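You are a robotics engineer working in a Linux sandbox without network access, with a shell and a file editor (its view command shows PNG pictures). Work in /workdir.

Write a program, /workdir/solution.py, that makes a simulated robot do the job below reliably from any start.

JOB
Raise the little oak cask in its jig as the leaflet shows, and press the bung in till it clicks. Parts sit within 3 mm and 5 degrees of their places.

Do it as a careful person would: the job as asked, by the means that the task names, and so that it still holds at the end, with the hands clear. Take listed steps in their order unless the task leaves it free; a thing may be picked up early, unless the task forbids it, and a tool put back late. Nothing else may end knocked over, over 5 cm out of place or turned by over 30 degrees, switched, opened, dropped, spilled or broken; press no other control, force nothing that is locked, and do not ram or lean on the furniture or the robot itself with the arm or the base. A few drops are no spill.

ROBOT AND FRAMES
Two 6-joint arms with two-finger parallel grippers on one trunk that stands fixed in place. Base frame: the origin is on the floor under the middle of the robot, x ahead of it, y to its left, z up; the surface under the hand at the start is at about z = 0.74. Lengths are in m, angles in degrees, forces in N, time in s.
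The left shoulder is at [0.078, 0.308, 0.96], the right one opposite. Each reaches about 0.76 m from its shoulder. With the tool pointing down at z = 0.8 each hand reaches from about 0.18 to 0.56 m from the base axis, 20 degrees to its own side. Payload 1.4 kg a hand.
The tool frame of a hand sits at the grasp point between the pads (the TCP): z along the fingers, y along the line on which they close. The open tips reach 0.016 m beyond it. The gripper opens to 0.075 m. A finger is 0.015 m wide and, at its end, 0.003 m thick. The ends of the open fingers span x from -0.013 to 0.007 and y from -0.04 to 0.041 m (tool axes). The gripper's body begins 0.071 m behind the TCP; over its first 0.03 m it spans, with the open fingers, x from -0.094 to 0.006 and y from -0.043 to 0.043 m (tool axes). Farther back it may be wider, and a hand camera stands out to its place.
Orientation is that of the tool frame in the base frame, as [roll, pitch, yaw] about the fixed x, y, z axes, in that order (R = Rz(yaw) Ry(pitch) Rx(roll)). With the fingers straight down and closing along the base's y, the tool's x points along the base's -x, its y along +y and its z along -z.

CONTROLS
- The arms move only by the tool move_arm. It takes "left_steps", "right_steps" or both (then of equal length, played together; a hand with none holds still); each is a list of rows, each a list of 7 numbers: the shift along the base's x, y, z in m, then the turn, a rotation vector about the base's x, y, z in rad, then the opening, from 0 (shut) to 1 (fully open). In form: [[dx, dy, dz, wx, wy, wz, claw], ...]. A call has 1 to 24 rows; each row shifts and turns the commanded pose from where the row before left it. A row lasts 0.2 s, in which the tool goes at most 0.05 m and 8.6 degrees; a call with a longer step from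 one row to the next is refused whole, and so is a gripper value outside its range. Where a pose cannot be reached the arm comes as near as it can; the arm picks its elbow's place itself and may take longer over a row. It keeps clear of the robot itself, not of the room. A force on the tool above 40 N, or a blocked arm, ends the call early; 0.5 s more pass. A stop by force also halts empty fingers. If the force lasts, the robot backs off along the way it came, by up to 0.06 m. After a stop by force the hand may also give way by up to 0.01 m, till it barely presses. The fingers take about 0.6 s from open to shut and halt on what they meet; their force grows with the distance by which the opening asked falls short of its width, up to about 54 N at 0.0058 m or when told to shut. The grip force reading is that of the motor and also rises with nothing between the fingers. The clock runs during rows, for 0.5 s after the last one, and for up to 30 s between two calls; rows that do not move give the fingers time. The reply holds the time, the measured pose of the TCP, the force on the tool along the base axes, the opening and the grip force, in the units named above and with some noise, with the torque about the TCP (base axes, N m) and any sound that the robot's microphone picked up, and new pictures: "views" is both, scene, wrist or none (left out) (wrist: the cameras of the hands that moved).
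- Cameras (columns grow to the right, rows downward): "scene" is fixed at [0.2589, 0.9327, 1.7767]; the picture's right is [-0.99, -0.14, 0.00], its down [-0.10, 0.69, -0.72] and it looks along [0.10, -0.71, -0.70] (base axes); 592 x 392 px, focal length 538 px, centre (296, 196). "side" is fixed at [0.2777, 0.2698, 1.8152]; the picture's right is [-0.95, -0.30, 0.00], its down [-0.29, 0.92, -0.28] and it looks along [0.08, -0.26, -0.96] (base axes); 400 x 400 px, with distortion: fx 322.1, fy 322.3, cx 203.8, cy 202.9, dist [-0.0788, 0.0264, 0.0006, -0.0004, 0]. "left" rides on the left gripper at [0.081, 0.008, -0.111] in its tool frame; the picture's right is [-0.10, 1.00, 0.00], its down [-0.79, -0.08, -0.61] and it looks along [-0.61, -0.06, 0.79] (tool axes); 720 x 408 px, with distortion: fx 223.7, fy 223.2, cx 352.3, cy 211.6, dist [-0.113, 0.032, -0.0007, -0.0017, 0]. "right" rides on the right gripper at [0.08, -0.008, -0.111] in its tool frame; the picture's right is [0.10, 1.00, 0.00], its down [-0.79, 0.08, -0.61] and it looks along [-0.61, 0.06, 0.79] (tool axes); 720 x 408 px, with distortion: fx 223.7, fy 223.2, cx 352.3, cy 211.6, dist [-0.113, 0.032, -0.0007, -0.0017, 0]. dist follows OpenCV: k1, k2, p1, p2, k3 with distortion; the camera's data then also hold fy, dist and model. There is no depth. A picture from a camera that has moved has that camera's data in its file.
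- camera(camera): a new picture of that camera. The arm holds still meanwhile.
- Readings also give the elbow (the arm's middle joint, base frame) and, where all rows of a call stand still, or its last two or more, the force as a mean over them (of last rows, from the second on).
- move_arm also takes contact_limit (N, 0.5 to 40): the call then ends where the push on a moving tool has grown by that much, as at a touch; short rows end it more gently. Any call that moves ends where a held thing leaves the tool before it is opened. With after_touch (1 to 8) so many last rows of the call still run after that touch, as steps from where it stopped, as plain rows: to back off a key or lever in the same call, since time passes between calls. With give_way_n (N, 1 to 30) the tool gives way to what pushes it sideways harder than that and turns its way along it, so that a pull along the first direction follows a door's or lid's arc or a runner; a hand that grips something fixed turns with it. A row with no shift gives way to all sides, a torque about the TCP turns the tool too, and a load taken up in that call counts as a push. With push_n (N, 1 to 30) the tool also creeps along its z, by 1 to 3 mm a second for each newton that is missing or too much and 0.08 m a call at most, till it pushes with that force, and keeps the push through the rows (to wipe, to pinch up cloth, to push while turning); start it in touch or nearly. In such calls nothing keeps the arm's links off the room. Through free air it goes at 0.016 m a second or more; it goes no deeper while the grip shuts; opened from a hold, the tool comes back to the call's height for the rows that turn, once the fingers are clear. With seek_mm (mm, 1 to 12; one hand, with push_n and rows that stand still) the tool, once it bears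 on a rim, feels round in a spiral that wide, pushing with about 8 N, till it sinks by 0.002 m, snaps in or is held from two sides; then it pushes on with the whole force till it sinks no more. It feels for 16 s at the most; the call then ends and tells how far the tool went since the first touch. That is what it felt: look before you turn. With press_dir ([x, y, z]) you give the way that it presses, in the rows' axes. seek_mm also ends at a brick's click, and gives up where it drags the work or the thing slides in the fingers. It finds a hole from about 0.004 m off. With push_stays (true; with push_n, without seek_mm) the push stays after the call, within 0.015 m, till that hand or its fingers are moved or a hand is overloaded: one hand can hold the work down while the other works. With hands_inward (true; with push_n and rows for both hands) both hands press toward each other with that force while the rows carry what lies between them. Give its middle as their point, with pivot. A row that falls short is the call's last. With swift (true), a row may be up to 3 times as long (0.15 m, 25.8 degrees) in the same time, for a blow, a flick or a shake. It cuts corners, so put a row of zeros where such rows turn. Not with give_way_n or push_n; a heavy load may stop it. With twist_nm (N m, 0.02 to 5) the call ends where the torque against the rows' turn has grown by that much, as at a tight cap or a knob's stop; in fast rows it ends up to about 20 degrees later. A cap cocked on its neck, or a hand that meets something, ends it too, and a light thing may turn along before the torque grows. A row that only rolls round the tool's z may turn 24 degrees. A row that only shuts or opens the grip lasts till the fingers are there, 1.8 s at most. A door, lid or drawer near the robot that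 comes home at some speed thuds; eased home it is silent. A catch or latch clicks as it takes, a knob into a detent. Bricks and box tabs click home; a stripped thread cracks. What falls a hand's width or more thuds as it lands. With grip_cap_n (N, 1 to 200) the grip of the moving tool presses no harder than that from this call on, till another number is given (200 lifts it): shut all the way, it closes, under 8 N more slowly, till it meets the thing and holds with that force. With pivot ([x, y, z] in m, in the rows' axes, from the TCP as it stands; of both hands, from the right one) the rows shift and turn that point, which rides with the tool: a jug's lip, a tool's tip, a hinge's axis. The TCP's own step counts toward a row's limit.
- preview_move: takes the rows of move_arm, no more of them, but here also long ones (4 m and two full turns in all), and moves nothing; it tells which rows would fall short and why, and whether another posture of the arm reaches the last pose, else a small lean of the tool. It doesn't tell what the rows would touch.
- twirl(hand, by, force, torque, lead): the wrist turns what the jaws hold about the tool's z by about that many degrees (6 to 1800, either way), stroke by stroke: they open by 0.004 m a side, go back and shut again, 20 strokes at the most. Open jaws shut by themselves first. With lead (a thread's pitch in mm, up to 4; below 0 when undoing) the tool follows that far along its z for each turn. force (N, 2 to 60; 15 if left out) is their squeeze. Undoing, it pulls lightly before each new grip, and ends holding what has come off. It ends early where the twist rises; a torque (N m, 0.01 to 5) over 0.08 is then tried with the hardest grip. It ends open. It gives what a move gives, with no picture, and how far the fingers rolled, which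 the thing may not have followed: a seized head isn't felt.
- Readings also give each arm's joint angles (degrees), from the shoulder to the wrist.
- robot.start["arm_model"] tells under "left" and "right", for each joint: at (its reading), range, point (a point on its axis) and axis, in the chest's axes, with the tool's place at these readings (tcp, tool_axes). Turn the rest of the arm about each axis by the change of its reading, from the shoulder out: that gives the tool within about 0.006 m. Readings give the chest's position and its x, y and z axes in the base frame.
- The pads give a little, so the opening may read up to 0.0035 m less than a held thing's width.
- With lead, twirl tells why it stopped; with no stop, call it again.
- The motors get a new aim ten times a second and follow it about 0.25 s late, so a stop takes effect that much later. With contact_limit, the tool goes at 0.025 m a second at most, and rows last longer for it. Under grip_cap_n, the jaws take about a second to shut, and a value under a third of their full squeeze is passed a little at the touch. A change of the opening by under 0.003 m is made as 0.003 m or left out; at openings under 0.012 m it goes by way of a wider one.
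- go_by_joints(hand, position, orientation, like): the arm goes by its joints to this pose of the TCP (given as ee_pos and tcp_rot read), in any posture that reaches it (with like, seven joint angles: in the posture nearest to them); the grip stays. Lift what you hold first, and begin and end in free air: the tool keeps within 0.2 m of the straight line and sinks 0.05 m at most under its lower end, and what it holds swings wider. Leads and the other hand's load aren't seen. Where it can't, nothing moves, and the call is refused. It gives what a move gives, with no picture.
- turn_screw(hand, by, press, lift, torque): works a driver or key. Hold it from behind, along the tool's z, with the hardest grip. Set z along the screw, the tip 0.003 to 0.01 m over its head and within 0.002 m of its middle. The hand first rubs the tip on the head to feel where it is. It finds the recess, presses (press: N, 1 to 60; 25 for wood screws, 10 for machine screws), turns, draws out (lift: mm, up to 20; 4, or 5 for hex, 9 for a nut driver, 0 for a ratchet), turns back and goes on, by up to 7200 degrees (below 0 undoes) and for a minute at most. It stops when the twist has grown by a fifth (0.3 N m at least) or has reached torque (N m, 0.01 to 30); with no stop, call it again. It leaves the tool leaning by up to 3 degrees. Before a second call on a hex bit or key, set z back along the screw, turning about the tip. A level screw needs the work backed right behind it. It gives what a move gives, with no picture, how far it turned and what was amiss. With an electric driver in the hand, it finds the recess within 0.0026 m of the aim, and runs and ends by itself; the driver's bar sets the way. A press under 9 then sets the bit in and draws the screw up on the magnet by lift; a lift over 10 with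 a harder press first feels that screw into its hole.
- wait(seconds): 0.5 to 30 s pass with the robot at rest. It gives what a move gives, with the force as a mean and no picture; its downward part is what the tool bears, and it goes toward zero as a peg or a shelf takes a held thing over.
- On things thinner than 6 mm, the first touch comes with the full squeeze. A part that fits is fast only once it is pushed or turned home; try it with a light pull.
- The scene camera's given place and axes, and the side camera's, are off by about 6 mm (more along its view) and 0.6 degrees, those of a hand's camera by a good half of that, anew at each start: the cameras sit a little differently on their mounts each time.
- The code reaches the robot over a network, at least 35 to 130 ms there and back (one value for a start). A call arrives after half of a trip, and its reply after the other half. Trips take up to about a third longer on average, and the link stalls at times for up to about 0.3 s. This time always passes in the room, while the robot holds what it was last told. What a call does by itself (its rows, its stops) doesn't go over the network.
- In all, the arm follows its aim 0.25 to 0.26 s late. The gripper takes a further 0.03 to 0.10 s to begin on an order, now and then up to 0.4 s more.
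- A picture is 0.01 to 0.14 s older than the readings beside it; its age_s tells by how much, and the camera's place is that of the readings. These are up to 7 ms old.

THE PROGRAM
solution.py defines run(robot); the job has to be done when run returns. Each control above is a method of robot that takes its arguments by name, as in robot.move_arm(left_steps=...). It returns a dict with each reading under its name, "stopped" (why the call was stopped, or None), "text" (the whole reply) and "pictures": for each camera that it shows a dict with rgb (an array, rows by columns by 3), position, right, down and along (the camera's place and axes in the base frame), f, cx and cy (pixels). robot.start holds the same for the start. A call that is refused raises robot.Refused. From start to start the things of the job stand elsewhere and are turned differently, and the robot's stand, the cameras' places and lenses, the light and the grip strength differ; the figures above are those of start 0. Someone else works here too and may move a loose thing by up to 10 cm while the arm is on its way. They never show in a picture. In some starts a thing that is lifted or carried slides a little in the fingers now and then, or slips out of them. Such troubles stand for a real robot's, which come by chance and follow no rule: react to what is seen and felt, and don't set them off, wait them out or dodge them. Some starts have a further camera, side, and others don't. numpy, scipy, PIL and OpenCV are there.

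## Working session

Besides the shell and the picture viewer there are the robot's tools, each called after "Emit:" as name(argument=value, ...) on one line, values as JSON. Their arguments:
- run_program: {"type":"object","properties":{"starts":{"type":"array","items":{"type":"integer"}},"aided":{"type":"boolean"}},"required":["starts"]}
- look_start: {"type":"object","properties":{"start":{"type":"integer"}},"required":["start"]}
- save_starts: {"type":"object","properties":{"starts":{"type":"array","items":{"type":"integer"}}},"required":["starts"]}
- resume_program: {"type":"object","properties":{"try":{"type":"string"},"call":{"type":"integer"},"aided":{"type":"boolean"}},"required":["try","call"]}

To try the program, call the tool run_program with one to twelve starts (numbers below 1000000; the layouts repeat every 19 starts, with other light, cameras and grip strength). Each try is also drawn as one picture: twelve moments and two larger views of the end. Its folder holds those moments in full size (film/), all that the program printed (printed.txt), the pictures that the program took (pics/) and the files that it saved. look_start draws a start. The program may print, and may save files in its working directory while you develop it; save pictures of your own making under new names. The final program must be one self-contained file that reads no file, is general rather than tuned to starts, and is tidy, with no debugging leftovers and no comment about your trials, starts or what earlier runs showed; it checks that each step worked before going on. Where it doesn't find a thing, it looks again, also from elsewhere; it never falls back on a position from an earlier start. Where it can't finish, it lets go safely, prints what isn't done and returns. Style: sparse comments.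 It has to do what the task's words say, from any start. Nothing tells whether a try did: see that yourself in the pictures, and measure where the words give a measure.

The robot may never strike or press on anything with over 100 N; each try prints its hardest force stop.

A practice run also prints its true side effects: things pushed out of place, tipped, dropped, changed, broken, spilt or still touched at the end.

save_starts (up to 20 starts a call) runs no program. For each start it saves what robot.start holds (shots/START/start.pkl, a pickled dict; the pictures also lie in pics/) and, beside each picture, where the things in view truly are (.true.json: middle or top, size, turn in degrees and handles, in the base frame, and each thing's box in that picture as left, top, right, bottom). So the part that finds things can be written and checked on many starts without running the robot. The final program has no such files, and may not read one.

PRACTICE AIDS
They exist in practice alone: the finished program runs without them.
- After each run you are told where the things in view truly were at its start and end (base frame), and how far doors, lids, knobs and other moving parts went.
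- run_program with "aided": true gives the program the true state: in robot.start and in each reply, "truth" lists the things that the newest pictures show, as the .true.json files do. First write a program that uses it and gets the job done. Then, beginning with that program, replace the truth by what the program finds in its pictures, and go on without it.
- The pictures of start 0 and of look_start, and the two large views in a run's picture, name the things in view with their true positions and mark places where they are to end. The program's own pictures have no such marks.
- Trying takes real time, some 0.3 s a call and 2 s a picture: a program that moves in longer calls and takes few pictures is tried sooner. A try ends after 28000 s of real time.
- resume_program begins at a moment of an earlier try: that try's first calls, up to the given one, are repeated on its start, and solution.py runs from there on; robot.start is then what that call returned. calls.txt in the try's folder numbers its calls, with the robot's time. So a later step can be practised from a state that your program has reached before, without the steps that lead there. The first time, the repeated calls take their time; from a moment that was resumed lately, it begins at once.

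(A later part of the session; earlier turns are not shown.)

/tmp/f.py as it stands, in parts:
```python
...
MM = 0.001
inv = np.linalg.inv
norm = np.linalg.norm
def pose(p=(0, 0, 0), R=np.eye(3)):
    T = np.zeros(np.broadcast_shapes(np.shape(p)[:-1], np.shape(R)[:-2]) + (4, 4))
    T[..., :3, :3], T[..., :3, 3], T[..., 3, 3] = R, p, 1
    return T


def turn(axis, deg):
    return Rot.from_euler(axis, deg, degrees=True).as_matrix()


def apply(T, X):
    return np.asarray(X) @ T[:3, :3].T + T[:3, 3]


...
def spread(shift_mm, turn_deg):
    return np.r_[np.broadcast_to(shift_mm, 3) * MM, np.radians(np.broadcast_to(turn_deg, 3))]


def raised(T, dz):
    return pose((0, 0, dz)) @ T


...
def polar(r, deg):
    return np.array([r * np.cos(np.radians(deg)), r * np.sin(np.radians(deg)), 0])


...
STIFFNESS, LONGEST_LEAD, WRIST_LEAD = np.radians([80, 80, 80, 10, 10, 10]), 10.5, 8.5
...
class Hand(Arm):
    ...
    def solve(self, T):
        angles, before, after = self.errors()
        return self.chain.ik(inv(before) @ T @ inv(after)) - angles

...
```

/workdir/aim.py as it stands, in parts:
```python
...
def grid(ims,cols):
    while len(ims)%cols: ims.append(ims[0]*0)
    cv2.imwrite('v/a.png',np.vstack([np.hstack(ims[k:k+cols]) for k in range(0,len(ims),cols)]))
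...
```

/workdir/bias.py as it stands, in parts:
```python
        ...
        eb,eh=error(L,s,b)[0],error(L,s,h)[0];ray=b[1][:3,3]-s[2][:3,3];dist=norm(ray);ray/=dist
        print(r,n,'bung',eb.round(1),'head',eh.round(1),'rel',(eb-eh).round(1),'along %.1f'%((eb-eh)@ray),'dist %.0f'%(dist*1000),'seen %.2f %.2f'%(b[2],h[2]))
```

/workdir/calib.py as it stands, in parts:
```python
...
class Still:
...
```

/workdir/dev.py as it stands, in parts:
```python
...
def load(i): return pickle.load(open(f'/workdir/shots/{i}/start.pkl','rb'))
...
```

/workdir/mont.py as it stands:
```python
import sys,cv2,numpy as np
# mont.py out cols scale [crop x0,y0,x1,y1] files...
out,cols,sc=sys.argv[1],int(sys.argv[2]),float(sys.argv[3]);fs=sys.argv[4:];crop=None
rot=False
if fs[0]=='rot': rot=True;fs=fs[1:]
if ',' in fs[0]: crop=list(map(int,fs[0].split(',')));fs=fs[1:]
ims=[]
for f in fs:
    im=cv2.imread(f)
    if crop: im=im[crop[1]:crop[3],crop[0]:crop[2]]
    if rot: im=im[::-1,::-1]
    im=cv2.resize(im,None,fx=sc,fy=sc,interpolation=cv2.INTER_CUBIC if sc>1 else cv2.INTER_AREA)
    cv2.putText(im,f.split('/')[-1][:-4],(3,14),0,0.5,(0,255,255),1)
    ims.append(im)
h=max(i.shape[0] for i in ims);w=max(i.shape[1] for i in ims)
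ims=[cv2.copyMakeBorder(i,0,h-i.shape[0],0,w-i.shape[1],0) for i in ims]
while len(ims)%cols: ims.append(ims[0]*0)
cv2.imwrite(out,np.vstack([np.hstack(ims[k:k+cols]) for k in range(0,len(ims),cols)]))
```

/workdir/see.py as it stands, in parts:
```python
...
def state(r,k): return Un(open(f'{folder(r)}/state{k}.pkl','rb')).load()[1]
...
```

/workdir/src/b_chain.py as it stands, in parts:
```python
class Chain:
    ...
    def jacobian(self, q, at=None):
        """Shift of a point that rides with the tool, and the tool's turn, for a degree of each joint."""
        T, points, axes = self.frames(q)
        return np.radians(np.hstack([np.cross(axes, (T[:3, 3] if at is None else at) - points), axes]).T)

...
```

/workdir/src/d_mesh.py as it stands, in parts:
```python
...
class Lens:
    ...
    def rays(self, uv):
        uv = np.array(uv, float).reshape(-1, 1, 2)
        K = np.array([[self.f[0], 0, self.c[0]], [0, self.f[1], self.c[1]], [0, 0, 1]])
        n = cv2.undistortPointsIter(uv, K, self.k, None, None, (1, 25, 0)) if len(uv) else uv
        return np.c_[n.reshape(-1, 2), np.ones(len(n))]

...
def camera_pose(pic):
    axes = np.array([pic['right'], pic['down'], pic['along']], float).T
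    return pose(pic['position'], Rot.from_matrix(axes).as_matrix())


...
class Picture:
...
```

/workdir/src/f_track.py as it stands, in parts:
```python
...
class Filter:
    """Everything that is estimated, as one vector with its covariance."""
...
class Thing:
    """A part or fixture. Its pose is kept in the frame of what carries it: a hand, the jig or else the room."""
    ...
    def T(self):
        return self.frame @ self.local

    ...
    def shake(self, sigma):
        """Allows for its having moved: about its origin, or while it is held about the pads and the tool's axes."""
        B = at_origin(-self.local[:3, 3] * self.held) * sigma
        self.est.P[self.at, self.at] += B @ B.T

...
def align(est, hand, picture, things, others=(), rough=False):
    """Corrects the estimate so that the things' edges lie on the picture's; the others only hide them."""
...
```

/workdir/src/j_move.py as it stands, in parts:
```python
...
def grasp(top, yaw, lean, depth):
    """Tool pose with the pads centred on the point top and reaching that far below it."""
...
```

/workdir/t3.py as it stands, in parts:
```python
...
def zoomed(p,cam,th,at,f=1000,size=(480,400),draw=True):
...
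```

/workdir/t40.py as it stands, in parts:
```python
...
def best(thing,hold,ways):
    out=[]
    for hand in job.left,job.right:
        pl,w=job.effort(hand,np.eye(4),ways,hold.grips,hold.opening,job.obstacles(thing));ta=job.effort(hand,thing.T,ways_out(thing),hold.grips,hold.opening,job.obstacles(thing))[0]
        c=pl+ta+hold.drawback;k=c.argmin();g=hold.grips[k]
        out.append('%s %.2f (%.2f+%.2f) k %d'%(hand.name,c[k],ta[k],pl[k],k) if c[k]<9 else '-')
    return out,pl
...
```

```bash
cd /workdir && p=runs/033_start103/pics; python3 mont.py v/a.png 4 1.7 rot 270,130,450,290 $(for n in 986 987 990 991 997 1006 1012 1026 1030 1031 1039 1040 1048 1050 1056 1069; do echo $p/${n}_right.png; done); python3 - <<'E'
import json
for n in (986,987,990,991,997,1006,1012,1026,1030,1031,1039,1040,1048,1050,1056,1069,1073):
    j=json.load(open(f'/workdir/runs/033_start103/pics/{n}_right.json'));print(n,j['position'],j['along'])
E
```

```text
986 [0.4313, -0.1226, 1.0225] [0.7856, 0.5531, -0.2772]
987 [0.4313, -0.1225, 1.0225] [0.7855, 0.5533, -0.277]
990 [0.4287, -0.1244, 1.0161] [0.7761, 0.5489, -0.3105]
991 [0.4287, -0.1243, 1.0163] [0.7762, 0.549, -0.31]
997 [0.43, -0.1232, 1.0114] [0.7782, 0.5462, -0.3097]
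1006 [0.4315, -0.126, 1.0116] [0.7654, 0.557, -0.3221]
1012 [0.4349, -0.1243, 1.0019] [0.7597, 0.554, -0.3406]
1026 [0.4899, -0.0963, 1.0489] [0.8151, 0.5794, 0.0071]
1030 [0.4382, -0.1468, 1.0037] [0.6746, 0.6964, -0.2451]
1031 [0.4381, -0.1469, 1.0038] [0.6747, 0.6962, -0.2451]
1039 [0.4422, -0.1453, 0.9963] [0.6842, 0.6984, -0.2101]
1040 [0.4422, -0.1453, 0.9963] [0.6841, 0.6985, -0.21]
1048 [0.4439, -0.1471, 0.9913] [0.6783, 0.7055, -0.2052]
1050 [0.4332, -0.1565, 0.9828] [0.6942, 0.7134, -0.0958]
1056 [0.4331, -0.1555, 0.973] [0.6902, 0.7143, -0.1164]
1069 [0.4456, -0.1515, 0.9652] [0.695, 0.7136, -0.0876]
1073 [0.4422, -0.153, 0.9915] [0.6929, 0.7132, -0.1058]
```

View /workdir/v/a.png

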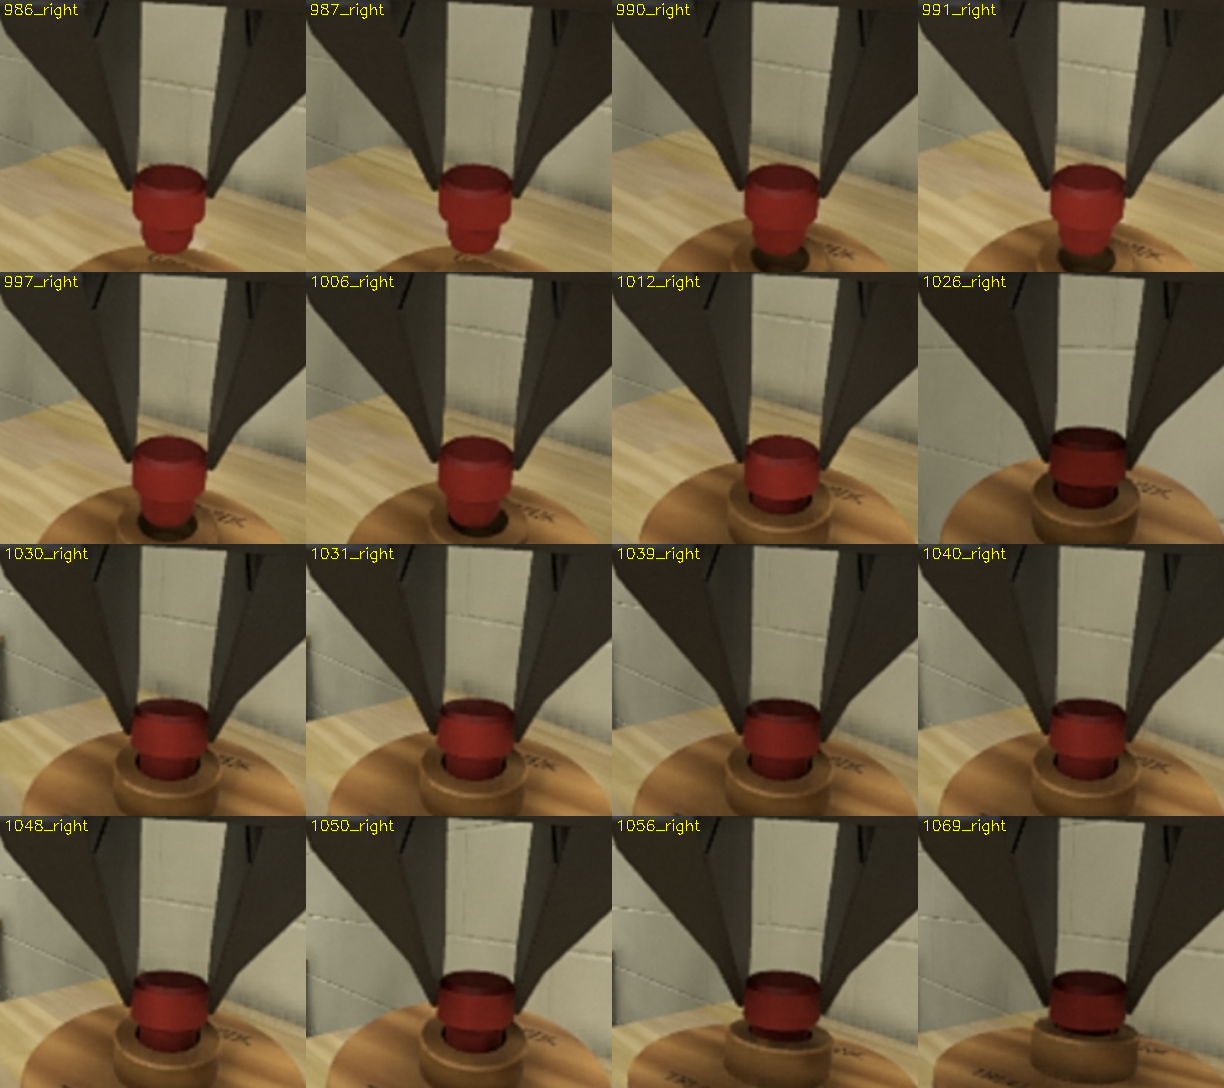

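```bash
cd /workdir && export OMP_NUM_THREADS=1; python3 - <<'E'
for s,a,b in (105,800,885),(103,940,1010):
    L=[l.split() for l in open(f'/workdir/runs/033_start{s}/calls.txt')]
    t=[float(l[1]) for l in L]
    print(s,' '.join('%d:%.1f'%(i+1,t[i]-t[i-1]) for i in range(a,b)))
E
cat zv.py | head -30; cat dev.py
```

```text
105 801:0.8 802:1.8 803:1.2 804:1.2 805:1.1 806:1.2 807:1.2 808:1.3 809:0.8 810:1.8 811:1.2 812:1.2 813:1.2 814:1.3 815:0.8 816:1.7 817:1.4 818:1.2 819:1.2 820:1.2 821:1.2 822:1.2 823:1.2 824:1.2 825:1.2 826:1.2 827:1.3 828:1.2 829:0.8 830:2.5 831:1.0 832:1.4 833:1.2 834:1.2 835:1.2 836:1.2 837:1.2 838:1.2 839:1.2 840:1.1 841:1.2 842:0.8 843:2.4 844:1.0 845:1.4 846:1.2 847:1.2 848:1.2 849:1.2 850:1.2 851:1.2 852:1.2 853:1.2 854:0.7 855:2.6 856:1.0 857:2.2 858:0.8 859:2.8 860:0.8 861:1.4 862:3.0 863:0.7 864:3.2 865:0.8 866:1.8 867:1.2 868:1.2 869:1.2 870:1.3 871:0.8 872:2.1 873:1.4 874:1.2 875:1.2 876:1.1 877:1.2 878:1.2 879:1.7 880:1.2 881:0.8 882:1.5 883:1.2 884:2.4 885:0.8
103 941:1.2 942:0.8 943:1.9 944:1.2 945:1.2 946:1.3 947:1.4 948:0.8 949:1.7 950:1.3 951:1.2 952:1.3 953:1.2 954:1.3 955:1.2 956:1.3 957:1.2 958:1.7 959:1.3 960:1.2 961:2.4 962:0.9 963:1.3 964:2.4 965:3.4 966:0.9 967:1.4 968:2.1 969:1.2 970:1.3 971:1.2 972:1.2 973:1.3 974:1.2 975:0.9 976:1.4 977:1.9 978:1.2 979:1.3 980:1.2 981:1.2 982:1.3 983:1.2 984:1.0 985:3.2 986:0.9 987:2.0 988:1.3 989:1.2 990:1.2 991:1.5 992:0.8 993:1.9 994:1.4 995:1.2 996:1.3 997:1.2 998:1.2 999:1.3 1000:1.2 1001:1.3 1002:1.7 1003:1.2 1004:0.9 1005:1.5 1006:1.3 1007:2.4 1008:0.9 1009:3.5 1010:0.9
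from calib import *
def zoomed(p,cam,th,at,f=1000,size=(480,400),draw=True):
    pc=Picture(p);L=pc.lens;z=apply(inv(cam),at);z/=norm(z);x=np.cross(z,cam[2,:3]);x/=norm(x);R=np.c_[x,np.cross(z,x),z]
    g=np.mgrid[:size[1],:size[0]];X=np.stack([(g[1]-size[0]/2)/f,(g[0]-size[1]/2)/f,g[0]*0+1],-1)@R.T
    m=L.pixels(X).astype('f4');im=cv2.remap(p['rgb'],m[...,0],m[...,1],cv2.INTER_LANCZOS4)[...,::-1].astype('f4');im=(255*(im/np.percentile(im,99.5)).clip(0,1)**.8).astype('u1')
    sc=Scene(L,cam,[(t.mesh,t.T) for t in th])
    for i,t in enumerate(th):
        if not draw or getattr(t,'kind','')=='fingers': continue
        o=sc.outline(i)
        if len(o['X']):
            d,s=pc.edges(o,2);P=apply(inv(cam)@t.T,o['X'])@R;uv=P[:,:2]/P[:,2:]*f+np.array(size)/2
            for u,ok in zip(uv,(s>.3)&(abs(d)<1.3)):
                if abs(u).max()<2000: cv2.circle(im,tuple(np.round(u*8).astype(int)),9,(255,0,0) if ok else (0,0,255),-1,16,3)
    return im
if __name__=='__main__':
  ims=[]
  for s,h,k in [(3,'right',17),(14,'right',19),(9,'left',21),(1,'left',17),(2,'right',19),(12,'right',17)]:
    st,LOG,NOTE=logs(f'009_start{s}');C=pickle.load(open(f'cal_{s}.pkl','rb'));n=[n for n in NOTE if n[0]=='shot' and n[1]==h][k];p=LOG[n[2]][2]['pictures'][h];cam=C[h][2][k]['T']
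    th=[t for t in loose(Filter(),truth(s)) if t.kind=='large hoop'];t=min(th,key=lambda t:norm(t.T[:3,3]-cam[:3,3]));ims.append(zoomed(p,cam,[t],t.T[:3,3]))
  grid(ims,3)
import glob,pickle,time,json,sys,os
def _load(*names):
    for f in sorted(glob.glob('/workdir/src/*.py')):
        if os.path.basename(f)[0] in names: exec(compile(open(f).read(),f,'exec'),globals())
_load(*os.environ.get('PARTS','abcdefghijklmnopqrs'))
np.set_printoptions(precision=3,suppress=True,linewidth=200)
def load(i): return pickle.load(open(f'/workdir/shots/{i}/start.pkl','rb'))
def truth(i): return json.load(open(f'/workdir/shots/{i}/pics/000_scene.true.json'))['things']
def pic(path):
    p=json.load(open(path.replace('.png','.json'))); p['rgb']=cv2.imread(path)[...,::-1].copy(); return p
def chest(s): return pose(s['chest position'],Rot.from_matrix(np.array(s['chest axes']).T).as_matrix())
def note(*a): print(*a)
```

```bash
cd /workdir && export OMP_NUM_THREADS=1; cat > t41.py <<'E'
from see import *
np.set_printoptions(precision=1,suppress=True,linewidth=220)
class Cam:
    def __init__(s,est,T): s.est,s.C=est,T
    def camera(s): return s.C
    def camera_motion(s): return np.zeros((6,len(s.est.x)))
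def fit(f,up):
    p=pic(f);pc=Picture(p);est=Filter();cam=Cam(est,camera_pose(p));C=cam.C
    ray=C[:3,:3]@pc.lens.rays([(358,185)])[0];ray/=norm(ray);best=None
    for d in .135,.15,.165:
      for dz in 0,:
        est=Filter();cam=Cam(est,C);P=C[:3,3]+ray*d-(0,0,.016)
        bung=Thing(est,'bung',pose(P),spread(6,[4,4,0]));align(est,cam,pc,[bung],rough=True)
        head=Thing(est,'head',pose(bung.T[:3,3]-(0,0,.015+up*MM)),spread(4,[3,3,0]));align(est,cam,pc,[head],[bung],rough=True)
        for _ in range(2):
            bung.shake(spread(3,[3,3,0]));head.shake(spread(3,[3,3,0]));align(est,cam,pc,[bung,head])
        if best is None or bung.seen+head.seen>best[0]: best=bung.seen+head.seen,bung,head
    _,bung,head=best;yaw=np.degrees(np.arctan2(C[1,2],C[0,2]))
    z=head.T[:3,2];x=polar(1,yaw);x-=z*(x@z);x/=norm(x);H=pose(head.T[:3,3],np.c_[x,np.cross(z,x),z])
    o=apply(inv(H),bung.T[:3,3])*1000-(0,0,15);a=np.degrees(H[:3,:3].T@bung.T[:3,2])[:2]
    print(f,'seen %.2f %.2f'%(bung.seen,head.seen),'foot',o,'lean(ahead,left)',a,'head z',np.degrees(turn('z',-yaw)@z)[:2],head.T[:3,3]*1000)
    bung.kind
    im=zoomed(p,C,[Still(t.mesh,t.T) for t in(bung,head)],bung.T[:3,3]+(0,0,.01),800,(320,280));cv2.putText(im,f[-20:],(4,16),0,.5,(0,255,0),1);return im
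if __name__=='__main__':
    ims=[fit(f'runs/033_start{s}/pics/{n}_right.png',u) for s,n,u in[(105,869,16),(105,875,5),(105,889,5),(105,903,5),(105,915,5),(103,1006,16),(103,1012,5),(103,1026,5)]]
    grid(ims,4)
E
python3 t41.py
```

```text
runs/033_start105/pics/869_right.png seen 1.00 0.94 foot [ 2.4 -0.9 19.1] lean(ahead,left) [-0.1  1. ] head z [ 1.  -2.5] [538.6 -48.8 887.3]
runs/033_start105/pics/875_right.png seen 0.96 0.95 foot [ 1.2 -0.6  4.7] lean(ahead,left) [1.5 1.7] head z [ 0.8 -2.4] [538.6 -49.2 887.2]
runs/033_start105/pics/889_right.png seen 0.92 0.90 foot [ 1.8 -0.2  2.7] lean(ahead,left) [ 7.3 -0.5] head z [ 1.1 -2.3] [538.9 -49.6 886.9]
runs/033_start105/pics/903_right.png seen 0.92 0.82 foot [4.  0.1 1.8] lean(ahead,left) [ 5.1 -0.2] head z [ 1.2 -2.4] [540.  -49.3 886.2]
runs/033_start105/pics/915_right.png seen 0.91 0.87 foot [ 3.6 -0.3  2.8] lean(ahead,left) [6.5 0.7] head z [ 1.2 -2.4] [540.5 -49.4 886.1]
runs/033_start103/pics/1006_right.png seen 0.92 0.95 foot [-0.1  2.4 15.9] lean(ahead,left) [ 0.9 -0.6] head z [-1.6 -1.8] [534.5 -54.2 893.6]
runs/033_start103/pics/1012_right.png seen 1.00 0.92 foot [ 1.  -0.4  4.8] lean(ahead,left) [3.7 1.6] head z [-1.4 -1.9] [533.4 -53.4 893.3]
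runs/033_start103/pics/1026_right.png seen 0.97 0.95 foot [-0.8  0.1  6.3] lean(ahead,left) [11.5 -0.9] head z [-20.9   1.3] [612.7 -13.6 992.3]
```

View /workdir/v/a.png

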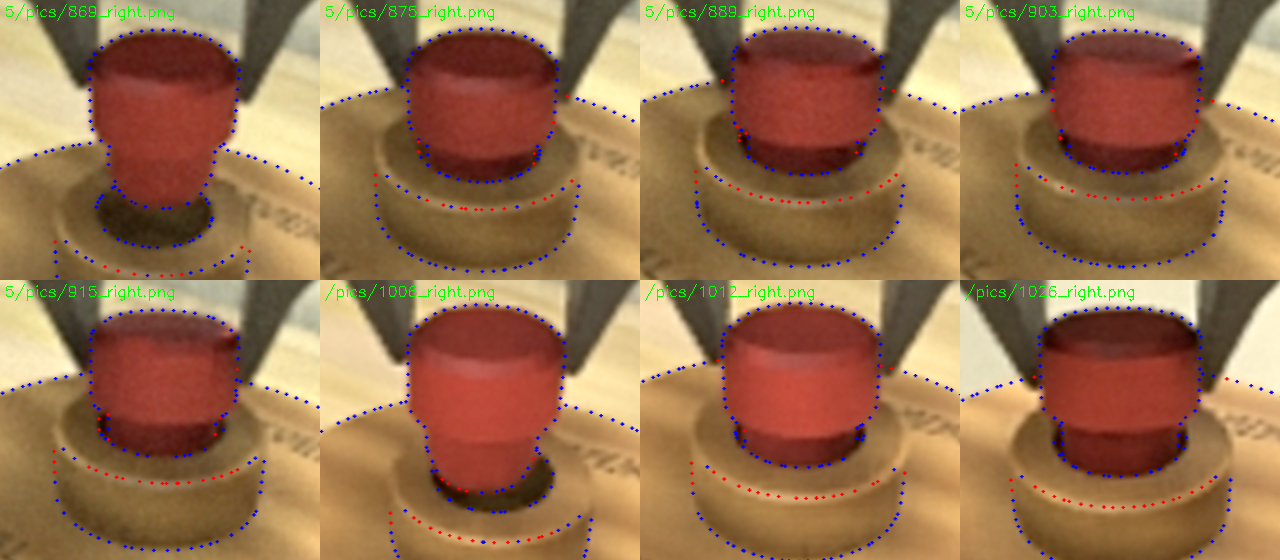

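```bash
cd /workdir && export OMP_NUM_THREADS=1; cat > t42.py <<'E'
from see import *
np.set_printoptions(precision=1,suppress=True,linewidth=220)
for d in sorted(sum((glob.glob(f'runs/{r}_*') for r in sys.argv[1:]),[])):
    S,L,N=pickle.load(open(d+'/log.pkl','rb'));P=[n for n in N if n[1]=='press'];B=[n for n in N if n[1]=='bung']
    if not P: continue
    st=[n for n in N if n[1]=='stair'][-1];s=[s for s in S if s[0]==B[-1][0]][-1];b=next(t for t in s[5] if t[4]);yaw=np.degrees(np.arctan2(s[3][1,2],s[3][0,2]))
    H=[p for p in P if p[0]>B[-1][0]];lean=np.degrees(np.arccos(-s[3][2,2]))
    a=np.degrees(turn('z',-yaw)@b[1][:3,2])[:2];foot=turn('z',-yaw)@(b[1][:3,3]-next(t[1] for t in s[5] if t[0]=='head')[:3,3])*1000
    print(d[5:],'snap',P[-1][2],'Fz',H[-2][3][2] if len(H)>1 else 0,'lean %.0f'%lean,'tilt',a,'foot',foot-(0,0,15),'q4',np.array([p[5][3]-H[0][5][3] for p in H]),'ahead',np.array([polar(1,yaw)@(p[4]-H[0][4]) for p in H]))
E
python3 t42.py 029 030; cat > t43.py <<'E'
from see import *
np.set_printoptions(precision=1,suppress=True,linewidth=220)
job=state('030_start22',16);print(job.right.chain.range.T)
for hand in job.right,job.left:
  for lean in range(16,40,3):
    seat=job.seat('bung');yaw=np.degrees(np.arctan2(*(seat[:2,3]-hand.chain.point[0,:2])[::-1]))
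    for up in 0,22,32:
        T=raised(seat@pose(R=turn('z',yaw)),up*MM)@grasp(np.array([0,0,.028]),0,lean,.012);q=hand.solve(T)
        if up==0:
            J=hand.chain.jacobian(np.nan_to_num(q),apply(seat,(0,0,.022)));print(hand.name,lean,q,'lead/10N',np.degrees(J[2])/STIFFNESS*-10,'ahead',np.degrees(polar(1,yaw)@J[:3])/STIFFNESS*10,end=' ')
        else: print('| %.0f %.0f'%(q[2],q[3]),end=' ')
    print()
E
python3 t43.py
```

```text
029_start19 snap 16 Fz 13.0 lean 33 tilt [ 1.9 -0.6] foot [-0.8  0.3  5.9] q4 [ 0.  -0.   0.   0.1  0.3  0.2] ahead [ 0.  -0.1 -0.5 -0.7 -1.  -2.1]
029_start20 snap 16 Fz 15.8 lean 32 tilt [ 2.6 -0.2] foot [0.2 0.  5.3] q4 [0.  0.  0.1 0.4 0.4 0.6] ahead [ 0.   0.1 -0.4 -0.3 -0.3 -1.5]
029_start21 snap 16 Fz 14.9 lean 31 tilt [ 2.6 -0.1] foot [ 0.7 -0.2  4.7] q4 [ 0.  -0.  -0.  -0.   0.3  0.4] ahead [ 0.  -0.2 -0.4 -0.4 -0.9 -1.8]
029_start23 snap 18 Fz 16.8 lean 31 tilt [2.5 0.2] foot [1.5 0.1 4.5] q4 [0.  0.  0.1 0.1 0.3 0.6 0.6] ahead [ 0.  -0.1 -0.2 -0.3 -1.1 -1.3 -1.8]
029_start24 snap 18 Fz 15.1 lean 29 tilt [ 2.  -0.4] foot [-0.2 -0.1  5.3] q4 [0.  0.2 0.2 0.2 0.2 0.4 0.6] ahead [ 0.  -0.1  0.1 -0.2 -0.1 -0.9 -1.4]
029_start25 snap 18 Fz 17.2 lean 30 tilt [ 2.3 -0.3] foot [0.9 0.1 4.6] q4 [ 0.   0.   0.  -0.1 -0.   0.2  0.2] ahead [ 0.   0.  -0.1 -0.2 -0.8 -1.2 -2. ]
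029_start26 snap 16 Fz 13.5 lean 32 tilt [ 1.9 -0.3] foot [ 1.1 -0.1  4.8] q4 [0.  0.1 0.1 0.3 0.8 0.4] ahead [ 0.   0.2  0.1 -0.4 -0.8 -1.6]
029_start28 snap 16 Fz 16.0 lean 32 tilt [ 2.2 -0.2] foot [1.5 0.1 4.7] q4 [ 0.  -0.  -0.  -0.  -0.1  0.2] ahead [ 0.   0.1 -0.1 -0.5 -0.3 -1.5]
029_start34 snap 16 Fz 15.0 lean 31 tilt [ 1.7 -0. ] foot [0.5 0.1 5.2] q4 [0.  0.1 0.1 0.1 0.2 0.4] ahead [ 0.  -0.2 -0.4 -0.7 -1.3 -2.2]
029_start35 snap 16 Fz 14.7 lean 32 tilt [ 2.5 -0.3] foot [ 1.2 -0.1  4.6] q4 [0.  0.  0.1 0.1 0.2 0.2] ahead [ 0.  -0.1 -0.2 -0.5 -0.9 -1.7]
029_start37 snap 16 Fz 14.1 lean 31 tilt [ 2.2 -0.3] foot [ 0.8 -0.   4.7] q4 [0.  0.2 0.1 0.2 0.2 1. ] ahead [ 0.   0.  -0.  -0.2 -0.3 -0.8]
030_start22 snap 20 Fz 19.2 lean 31 tilt [2.8 0.3] foot [1.2 0.1 4.3] q4 [ 0.  -0.   0.1  0.2  0.3  0.5  0.5  0.8] ahead [ 0.  -0.1  0.1 -0.   0.  -0.8 -1.  -2.9]
030_start27 snap 14 Fz 12.1 lean 33 tilt [1.5 0.3] foot [ 0.2 -0.1  5.4] q4 [ 0.   0.1  0.1  0.1 -0.5] ahead [ 0.  -0.3 -0.4 -0.7 -1.4]
030_start29 snap 16 Fz 12.9 lean 29 tilt [2.1 0.2] foot [0.8 0.1 4.8] q4 [ 0.  -0.1  0.   0.   0.6  0.6] ahead [ 0.  -0.3 -0.4 -0.5 -1.1 -1.5]
030_start30 snap 16 Fz 13.1 lean 32 tilt [ 1.8 -0.5] foot [ 0.5 -0.1  5.3] q4 [ 0.  -0.  -0.  -0.   0.3  0.4] ahead [ 0.  -0.3 -0.4 -0.7 -1.5 -2.1]
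030_start32 snap 16 Fz 13.7 lean 30 tilt [ 2.4 -0.2] foot [ 0.6 -0.1  5. ] q4 [ 0.  -0.3 -0.  -0.1  0.7  0.6] ahead [ 0.  -0.5 -0.4 -1.  -1.5 -1.9]
030_start33 snap 16 Fz 16.2 lean 31 tilt [ 2.4 -0.1] foot [0.4 0.1 5.1] q4 [0.  0.2 0.3 0.3 0.3 0.9] ahead [ 0.   0.1 -0.  -0.1 -0.2 -1.5]
030_start36 snap 18 Fz 16.4 lean 30 tilt [ 1.5 -0.5] foot [0.6 0.2 4.7] q4 [0.  0.2 0.2 0.2 0.3 0.4 0.6] ahead [ 0.   0.1 -0.1 -0.2 -0.6 -0.8 -2.2]
030_start45 snap 18 Fz 16.2 lean 30 tilt [3.8 0.2] foot [0.8 0.1 4.7] q4 [ 0.  -0.   0.  -0.1  0.   0.1 -0. ] ahead [ 0.  -0.3 -0.9 -0.7 -1.4 -1.6 -2.4]
030_start48 snap 16 Fz 15.8 lean 29 tilt [ 2.1 -0.5] foot [1.1 0.1 4.4] q4 [ 0.   0.  -0.2  0.3  0.2  0.4] ahead [ 0.  -0.2 -0.5 -0.6 -0.8 -1.7]
030_start49 snap 16 Fz 15.2 lean 32 tilt [ 2.  -0.2] foot [ 0.9 -0.   4.6] q4 [ 0.  -0.  -0.4 -0.4 -0.1 -0.3] ahead [ 0.  -0.1 -0.8 -1.2 -1.6 -2.6]
030_start55 snap 16 Fz 15.2 lean 30 tilt [ 1.7 -0.5] foot [ 0.6 -0.1  4.7] q4 [0.  0.  0.3 0.6 0.6 0.2] ahead [ 0.  -0.1 -0.   0.  -0.2 -1.1]
[[-148.  -88.    2.  -88.    2. -118.]
 [ 173.  118.  175.   88.  178.  118.]]
right 16 [ 29.    nan   nan   nan 105.2  63.3] lead/10N [-0.   3.7  3.7 33.1  0.7 -8.7] ahead [  0.   -0.3  -2.1 -31.2  -0.8   9.2] | nan nan | nan nan 
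right 19 [ 29.8   nan   nan   nan 107.9  63.8] lead/10N [ -0.    3.7   3.7  33.1   1.2 -10.2] ahead [  0.   -0.2  -2.1 -31.1  -1.3  10.8] | nan nan | nan nan 
right 22 [ 30.7   nan   nan   nan 110.6  64.2] lead/10N [ -0.    3.7   3.7  33.1   1.6 -11.7] ahead [  0.   -0.2  -2.1 -31.1  -1.9  12.3] | nan nan | nan nan 
right 25 [ 31.6   nan   nan   nan 113.4  64.6] lead/10N [ -0.    3.7   3.7  33.1   2.1 -13.1] ahead [  0.   -0.2  -2.1 -31.1  -2.4  13.9] | nan nan | nan nan 
right 28 [ 32.5   nan   nan   nan 116.2  65. ] lead/10N [ -0.    3.7   3.7  33.    2.6 -14.6] ahead [  0.   -0.2  -2.1 -31.1  -3.   15.4] | nan nan | nan nan 
right 31 [ 33.4   nan   nan   nan 119.1  65.2] lead/10N [ -0.    3.7   3.7  33.    3.1 -16. ] ahead [  0.   -0.2  -2.1 -31.   -3.5  16.9] | nan nan | nan nan 
right 34 [ 34.3  62.8  18.9  81.3 121.9  65.4] lead/10N [-0.   3.7  2.   2.6 -3.4  0.1] ahead [  0.   -0.2  -1.1 -14.2   0.1   2.4] | nan nan | nan nan 
right 37 [ 35.2  56.8  31.6  73.5 124.8  65.6] lead/10N [-0.   3.7  2.1  2.8 -3.8  0.2] ahead [  0.   -0.2  -1.3 -14.    0.1   2.4] | nan nan | nan nan 
left 16 [ 35.6   nan   nan   nan  75.7 -59.2] lead/10N [ 0.   4.1  4.1 36.2 -0.4  8.9] ahead [ -0.   -0.3  -2.1 -31.2   0.4  -8.7] | nan nan | nan nan 
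left 19 [ 34.8   nan   nan   nan  73.1 -59.5] lead/10N [ 0.   4.1  4.1 36.2 -0.9 10.6] ahead [ -0.   -0.3  -2.1 -31.2   0.9 -10.3] | nan nan | nan nan 
left 22 [ 34.    nan   nan   nan  70.3 -59.9] lead/10N [ 0.   4.1  4.1 36.2 -1.3 12.2] ahead [ -0.   -0.2  -2.1 -31.1   1.4 -11.8] | nan nan | nan nan 
left 25 [ 33.2   nan   nan   nan  67.6 -60.1] lead/10N [ 0.   4.1  4.1 36.1 -1.8 13.8] ahead [ -0.   -0.2  -2.1 -31.1   1.9 -13.4] | nan nan | nan nan 
left 28 [ 32.4   nan   nan   nan  64.8 -60.3] lead/10N [ 0.   4.1  4.1 36.1 -2.3 15.4] ahead [ -0.   -0.2  -2.1 -31.1   2.4 -14.9] | nan nan | nan nan 
left 31 [ 31.6   nan   nan   nan  62.  -60.5] lead/10N [ 0.   4.1  4.1 36.1 -2.7 17. ] ahead [ -0.   -0.2  -2.1 -31.1   2.9 -16.4] | nan nan | nan nan 
left 34 [ 30.9   nan   nan   nan  59.2 -60.5] lead/10N [ 0.   4.1  4.1 36.  -3.2 18.5] ahead [ -0.   -0.2  -2.1 -31.    3.3 -17.9] | nan nan | nan nan 
left 37 [ 30.1   nan   nan   nan  56.3 -60.5] lead/10N [ 0.   4.1  4.1 36.  -3.7 20. ] ahead [ -0.   -0.2  -2.1 -31.    3.8 -19.3] | nan nan | nan nan 
```

```bash
cd /workdir && export OMP_NUM_THREADS=1; sed -i "s/seat=job.seat('bung');/seat=pose(job.seat('bung')[:3,3]);/" t43.py; python3 t43.py; grep -n "'bung': (" src_old*/l_job.py
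```

```text
[[-148.  -88.    2.  -88.    2. -118.]
 [ 173.  118.  175.   88.  178.  118.]]
right 16 [28.3  nan  nan  nan 91.3  3.7] lead/10N [-0.   3.7  3.7 33.1  0.4 -0.8] ahead [  0.   -0.3  -2.1 -31.2  -0.4   0.8] | nan nan | nan nan 
right 19 [28.3  nan  nan  nan 91.3  3.7] lead/10N [-0.   3.7  3.7 33.1  0.4 -0.8] ahead [  0.   -0.3  -2.1 -31.2  -0.4   0.8] | nan nan | nan nan 
right 22 [28.3 58.9 25.5 72.  91.3  3.7] lead/10N [-0.   3.7  2.1  3.1 -0.3  0.1] ahead [  0.   -0.3  -1.2 -14.6  -0.   -0.1] | nan nan | nan nan 
right 25 [28.3 50.7 41.5 61.2 91.3  3.7] lead/10N [-0.   3.7  2.2  3.8 -0.3  0.1] ahead [  0.   -0.3  -1.4 -14.5  -0.   -0.1] | 30 69 | 20 75 
right 28 [28.3 45.6 51.5 53.3 91.3  3.7] lead/10N [-0.   3.7  2.4  4.5 -0.3  0.1] ahead [  0.   -0.3  -1.6 -14.3  -0.1  -0.1] | 44 59 | 40 63 
right 31 [28.3 41.5 59.4 46.4 91.4  3.8] lead/10N [-0.   3.7  2.5  5.2 -0.3  0.1] ahead [  0.   -0.3  -1.7 -14.   -0.1  -0.1] | 53 52 | 50 55 
right 34 [28.3 38.1 66.3 40.  91.4  3.8] lead/10N [-0.   3.7  2.5  5.9 -0.3  0.1] ahead [  0.   -0.3  -1.7 -13.7  -0.1  -0.1] | 61 45 | 58 48 
right 37 [28.4 35.1 72.5 33.8 91.4  3.8] lead/10N [-0.   3.7  2.6  6.6 -0.3  0.1] ahead [  0.   -0.3  -1.8 -13.4  -0.1  -0.1] | 68 39 | 65 41 
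left 16 [36.1  nan  nan  nan 89.6  0.5] lead/10N [ 0.   4.1  4.1 36.2 -0.1  0.3] ahead [  0.   -0.3  -2.1 -31.2   0.1  -0.3] | nan nan | nan nan 
left 19 [36.1  nan  nan  nan 89.6  0.6] lead/10N [ 0.   4.1  4.1 36.2 -0.1  0.3] ahead [  0.   -0.3  -2.1 -31.2   0.1  -0.3] | nan nan | nan nan 
left 22 [36.1  nan  nan  nan 89.6  0.6] lead/10N [ 0.   4.1  4.1 36.2 -0.1  0.3] ahead [  0.   -0.3  -2.1 -31.2   0.1  -0.3] | nan nan | nan nan 
left 25 [36.1  nan  nan  nan 89.6  0.6] lead/10N [ 0.   4.1  4.1 36.2 -0.1  0.3] ahead [  0.   -0.3  -2.1 -31.2   0.1  -0.3] | nan nan | nan nan 
left 28 [36.1  nan  nan  nan 89.6  0.7] lead/10N [ 0.   4.1  4.1 36.2 -0.1  0.3] ahead [  0.   -0.3  -2.1 -31.2   0.1  -0.3] | nan nan | nan nan 
left 31 [36.1  nan  nan  nan 89.6  0.7] lead/10N [ 0.   4.1  4.1 36.2 -0.1  0.3] ahead [  0.   -0.3  -2.1 -31.2   0.1  -0.3] | nan nan | nan nan 
left 34 [36.1 60.1 27.4 58.2 89.6  0.7] lead/10N [ 0.   4.1  2.5  5.8  0.1 -0. ] ahead [  0.   -0.3  -1.2 -13.6   0.    0. ] | nan nan | nan nan 
left 37 [36.1 52.6 42.9 47.2 89.6  0.7] lead/10N [ 0.   4.1  2.6  6.4  0.1 -0. ] ahead [  0.   -0.3  -1.4 -13.2   0.    0. ] | 34 54 | 27 59 
src_old3/l_job.py:28:    'bung': ('bung', across((0, 0, 28), 9, 50, 26.4, 15, range(20, 46, 5))),
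src_old4/l_job.py:33:    'bung': ('bung', across((0, 0, 28), 12, 50, 26.4, 15, range(22, 35, 3))),
src_old5/l_job.py:33:    'bung': ('bung', across((0, 0, 28), 12, 50, 26.4, 15, range(26, 35, 2), spare=1.8)),
src_old6/l_job.py:7:        'top hoop': (53.5, 16, 16), 'head': (16, 29, 8), 'bung': (0, 28, 6)}
src_old6/l_job.py:33:    'bung': ('bung', across((0, 0, 28), 12, 44, 26.4, 15, range(32, 39, 2), best=33, spare=1.5)),
src_old7/l_job.py:7:        'top hoop': (53.5, 16, 16), 'head': (16, 29, 8), 'bung': (0, 28, 6)}
src_old7/l_job.py:33:    'bung': ('bung', across((0, 0, 28), 12, 44, 26.4, 15, range(32, 39, 2), best=33, spare=1.5)),
src_old8/l_job.py:7:        'top hoop': (53.5, 16, 16), 'head': (16, 29, 8), 'bung': (0, 28, 6)}
src_old8/l_job.py:39:    'bung': ('bung', across((0, 0, 28), 12, 44, 26.4, 15, range(32, 39, 2), best=33, spare=1.5)),
src_old9/l_job.py:7:        'top hoop': (53.5, 16, 16), 'head': (16, 29, 8), 'bung': (0, 28, 6)}
src_old9/l_job.py:39:    'bung': ('bung', across((0, 0, 28), 12, 44, 26.4, 15, range(32, 39, 2), best=33, spare=1.5)),
```

```bash
cd /workdir && export OMP_NUM_THREADS=1; python3 - <<'E'
from t41 import *
ims=[fit(f'runs/033_start{s}/pics/{n}_right.png',u) for s,n,u in[(105,919,6),(105,921,6),(105,924,6),(105,932,5),(103,1030,7),(103,1039,7),(103,1048,7),(103,1056,5)]]
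grid(ims,4)
E
```

```text
runs/033_start105/pics/919_right.png seen 0.92 0.93 foot [ 1.  -0.1  5.7] lean(ahead,left) [ 8.5 -0.2] head z [-1.  -2.6] [537.2 -52.9 889. ]
runs/033_start105/pics/921_right.png seen 0.94 0.89 foot [0.4 0.  6. ] lean(ahead,left) [ 9.8 -0.7] head z [-6.2 -2.3] [536.1 -53.6 895.8]
runs/033_start105/pics/924_right.png seen 0.95 0.90 foot [0.7 0.1 6.3] lean(ahead,left) [ 9.1 -0.9] head z [-11.9  -1.8] [536.3 -53.4 897.1]
runs/033_start105/pics/932_right.png seen 1.00 0.76 foot [ 0.1 -0.2  6.3] lean(ahead,left) [-9.  -0.5] head z [ 1.1 -1.9] [537.4 -52.1 883.8]
runs/033_start103/pics/1030_right.png seen 0.98 0.77 foot [ 0.8 -0.2  5.8] lean(ahead,left) [ 7.8 -0.1] head z [-5.9 -1.4] [528.1 -55.2 911.4]
runs/033_start103/pics/1039_right.png seen 0.97 0.71 foot [ 0.5 -0.2  6. ] lean(ahead,left) [8.1 0.2] head z [-7.6 -1.6] [535.  -52.2 908.7]
runs/033_start103/pics/1048_right.png seen 1.00 0.67 foot [ 0.4 -0.2  6. ] lean(ahead,left) [8.4 0.5] head z [-7.7 -1.9] [535.8 -52.7 904.3]
runs/033_start103/pics/1056_right.png seen 0.95 0.62 foot [ 0.2 -0.4  6.1] lean(ahead,left) [-4.3  3.2] head z [ 1.  -5.2] [525.2 -58.7 897.9]
```

View /workdir/v/a.png

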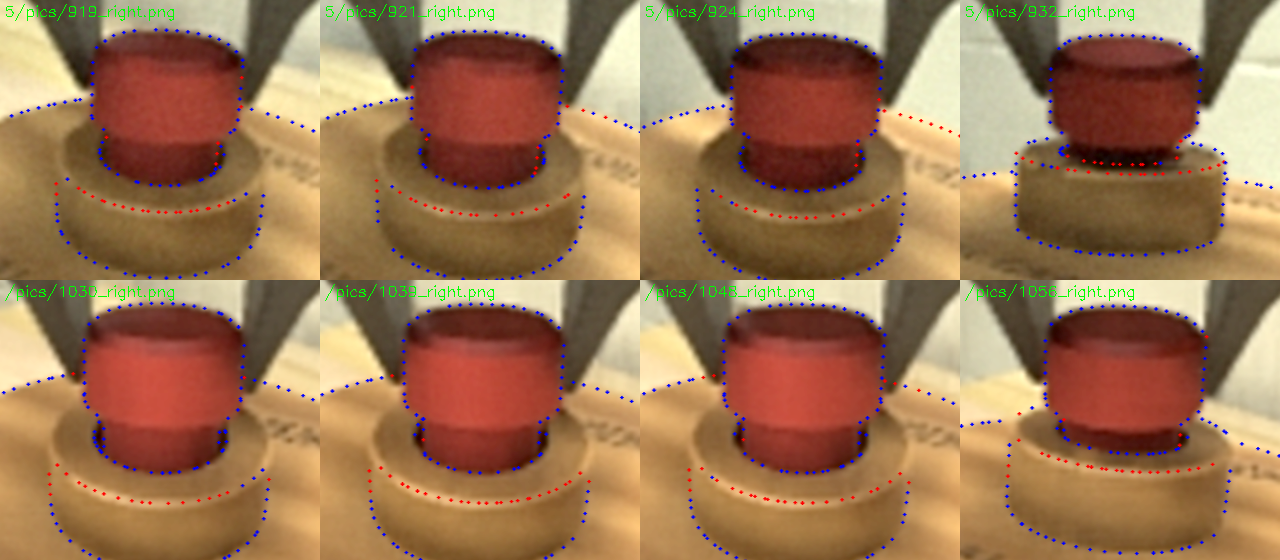

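```bash
cd /workdir
p=runs/033_start103/pics; ls $p/*_right.png | xargs -n1 basename | sort -n | sed 's/_right.png//' | awk '$1>690 && $1<900' | while read n; do python3 -c "
import json;j=json.load(open('$p/${n}_right.json'));print('$n',[round(v*1000) for v in j['position']],end=' | ')"; done
```

```text
696 [271, -259, 1079] | 698 [248, -305, 872] | 700 [246, -301, 842] | 702 [245, -299, 824] | 707 [243, -299, 843] | 713 [259, -257, 1082] | 715 [246, -306, 870] | 717 [244, -301, 842] | 719 [243, -301, 825] | 724 [244, -302, 844] | 731 [257, -261, 1081] | 733 [248, -310, 871] | 735 [247, -314, 841] | 737 [249, -316, 824] | 742 [248, -316, 841] | 746 [443, -164, 1002] | 747 [443, -164, 1002] | 748 [443, -164, 1002] | 749 [443, -164, 1002] | 757 [449, -169, 983] | 759 [450, -169, 988] | 760 [450, -169, 988] | 768 [426, -94, 992] | 771 [283, -317, 873] | 773 [279, -317, 844] | 775 [280, -318, 826] | 777 [279, -318, 826] | 782 [278, -314, 845] | 788 [278, -314, 870] | 790 [278, -314, 842] | 792 [277, -312, 824] | 794 [279, -313, 824] | 799 [276, -313, 841] | 806 [278, -356, 1080] | 808 [252, -389, 875] | 810 [253, -393, 844] | 812 [253, -391, 826] | 815 [252, -390, 829] | 824 [279, -354, 1081] | 826 [254, -390, 872] | 828 [254, -390, 844] | 830 [252, -390, 826] | 839 [276, -353, 1080] | 841 [246, -384, 875] | 844 [245, -384, 843] | 846 [244, -384, 826] | 851 [243, -384, 843] | 855 [437, -156, 1004] | 856 [437, -156, 1005] | 857 [438, -156, 1005] | 859 [434, -149, 989] | 864 [434, -150, 991] | 866 [434, -150, 991] | 867 [434, -150, 991] | 874 [438, -154, 986] | 881 [435, -151, 986] | 882 [435, -151, 986] | 890 [436, -154, 985] | 899 [437, -154, 985] | 
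```

```bash
cd /workdir && export OMP_NUM_THREADS=1; p=runs/033_start103/pics; python3 mont.py v/a.png 4 1.3 rot 240,150,480,330 $(for n in 702 707 719 724 737 742 777 782 794 799 812 815 830 846 851 855; do echo $p/${n}_right.png; done); grep -h "grip .*hoop" runs/030_*/notes.txt | awk '{$1="";print}' | tail -24 | paste - - | cut -c1-170; grep -h "setback" runs/029_*/notes.txt runs/030_*/notes.txt | cut -d' ' -f3- | cut -c1-60 | sort | uniq -c
```

```text
 grip large hoop [-0.7 0. -0.9 -0. -0.2 0. ] 0.0007	 grip large hoop [-0.8 -0. 0.7 0. 0.2 0. ] 0.0003
 grip small hoop [-0.8 -0. 0.2 0. 0.3 -0. ] 0.0007	 grip small hoop [ 0.7 0. 0. -0. 0.3 0. ] 0.001
 grip large hoop [ 0.5 -0. 0.4 0. -0.1 0. ] 0.0008	 grip large hoop [0.2 0. 0. 0. 0.5 0. ] 0.0008
 grip small hoop [ 0.3 0. -0. -0. 0.2 0. ] 0.0008	 grip small hoop [ 0.2 -0. -1. 0. -0.1 -0. ] 0.0015
 grip large hoop [ 0.4 0. 0.8 0. -0.1 0. ] 0.0009	 grip large hoop [ 0.9 0. -0.1 0. 0.3 0. ] 0.0007
 grip small hoop [ 1.2 0. -0.1 0. 0.2 -0. ] 0.0004	 grip small hoop [-0.6 0. -1. 0. 0. -0. ] 0.0011
 grip large hoop [ 0.1 0. 0.1 0. -0.1 0. ] 0.0008	 grip large hoop [ 0.3 0. -0.8 0. 0. 0. ] 0.0003
 grip small hoop [ 1.1 0. -0.9 -0. 0.2 -0. ] 0.0008	 grip small hoop [ 1.2 -0. 0.4 -0. -0.1 -0. ] 0.0009
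 grip large hoop [-0.5 -0. -0.2 -0. 0.2 -0. ] 0.0012	 grip large hoop [-0.5 -0. -0. 0. -0.1 0. ] 0.0006
 grip small hoop [ 0.3 0. 0.3 -0. 0.2 -0. ] 0.0006	 grip small hoop [-0.6 0. 0.3 -0. -0. -0. ] 0.0006
 grip small hoop [ 1.5 0. 0.2 -0. 0.2 -0. ] 0.0011	 grip large hoop [ 0.7 0. 0.5 -0. -0.1 -0. ] 0.0008
 grip large hoop [ 0.4 0. -0.4 -0. 0.1 0. ] 0.0003	 grip small hoop [ 0.9 -0. -0.5 0. 0.6 -0. ] 0.0006
      1 Failed('too many setbacks') [('fit', 1848), ('attempt', 1839
     17 it has been moved
      2 stopped in row 3 (right hand): the held thing left the tool;
      1 stopped in row 6 (left hand): the held thing left the tool; 
      2 stopped in row 6 (right hand): the held thing left the tool;
      2 stopped in row 7 (left hand): the held thing left the tool; 
      1 stopped in row 7 (right hand): the held thing left the tool;
      1 stopped in row 8 (left hand): the held thing left the tool; 
      2 stopped in row 8 (right hand): the held thing left the tool;
      2 the stave does not go into the groove
```

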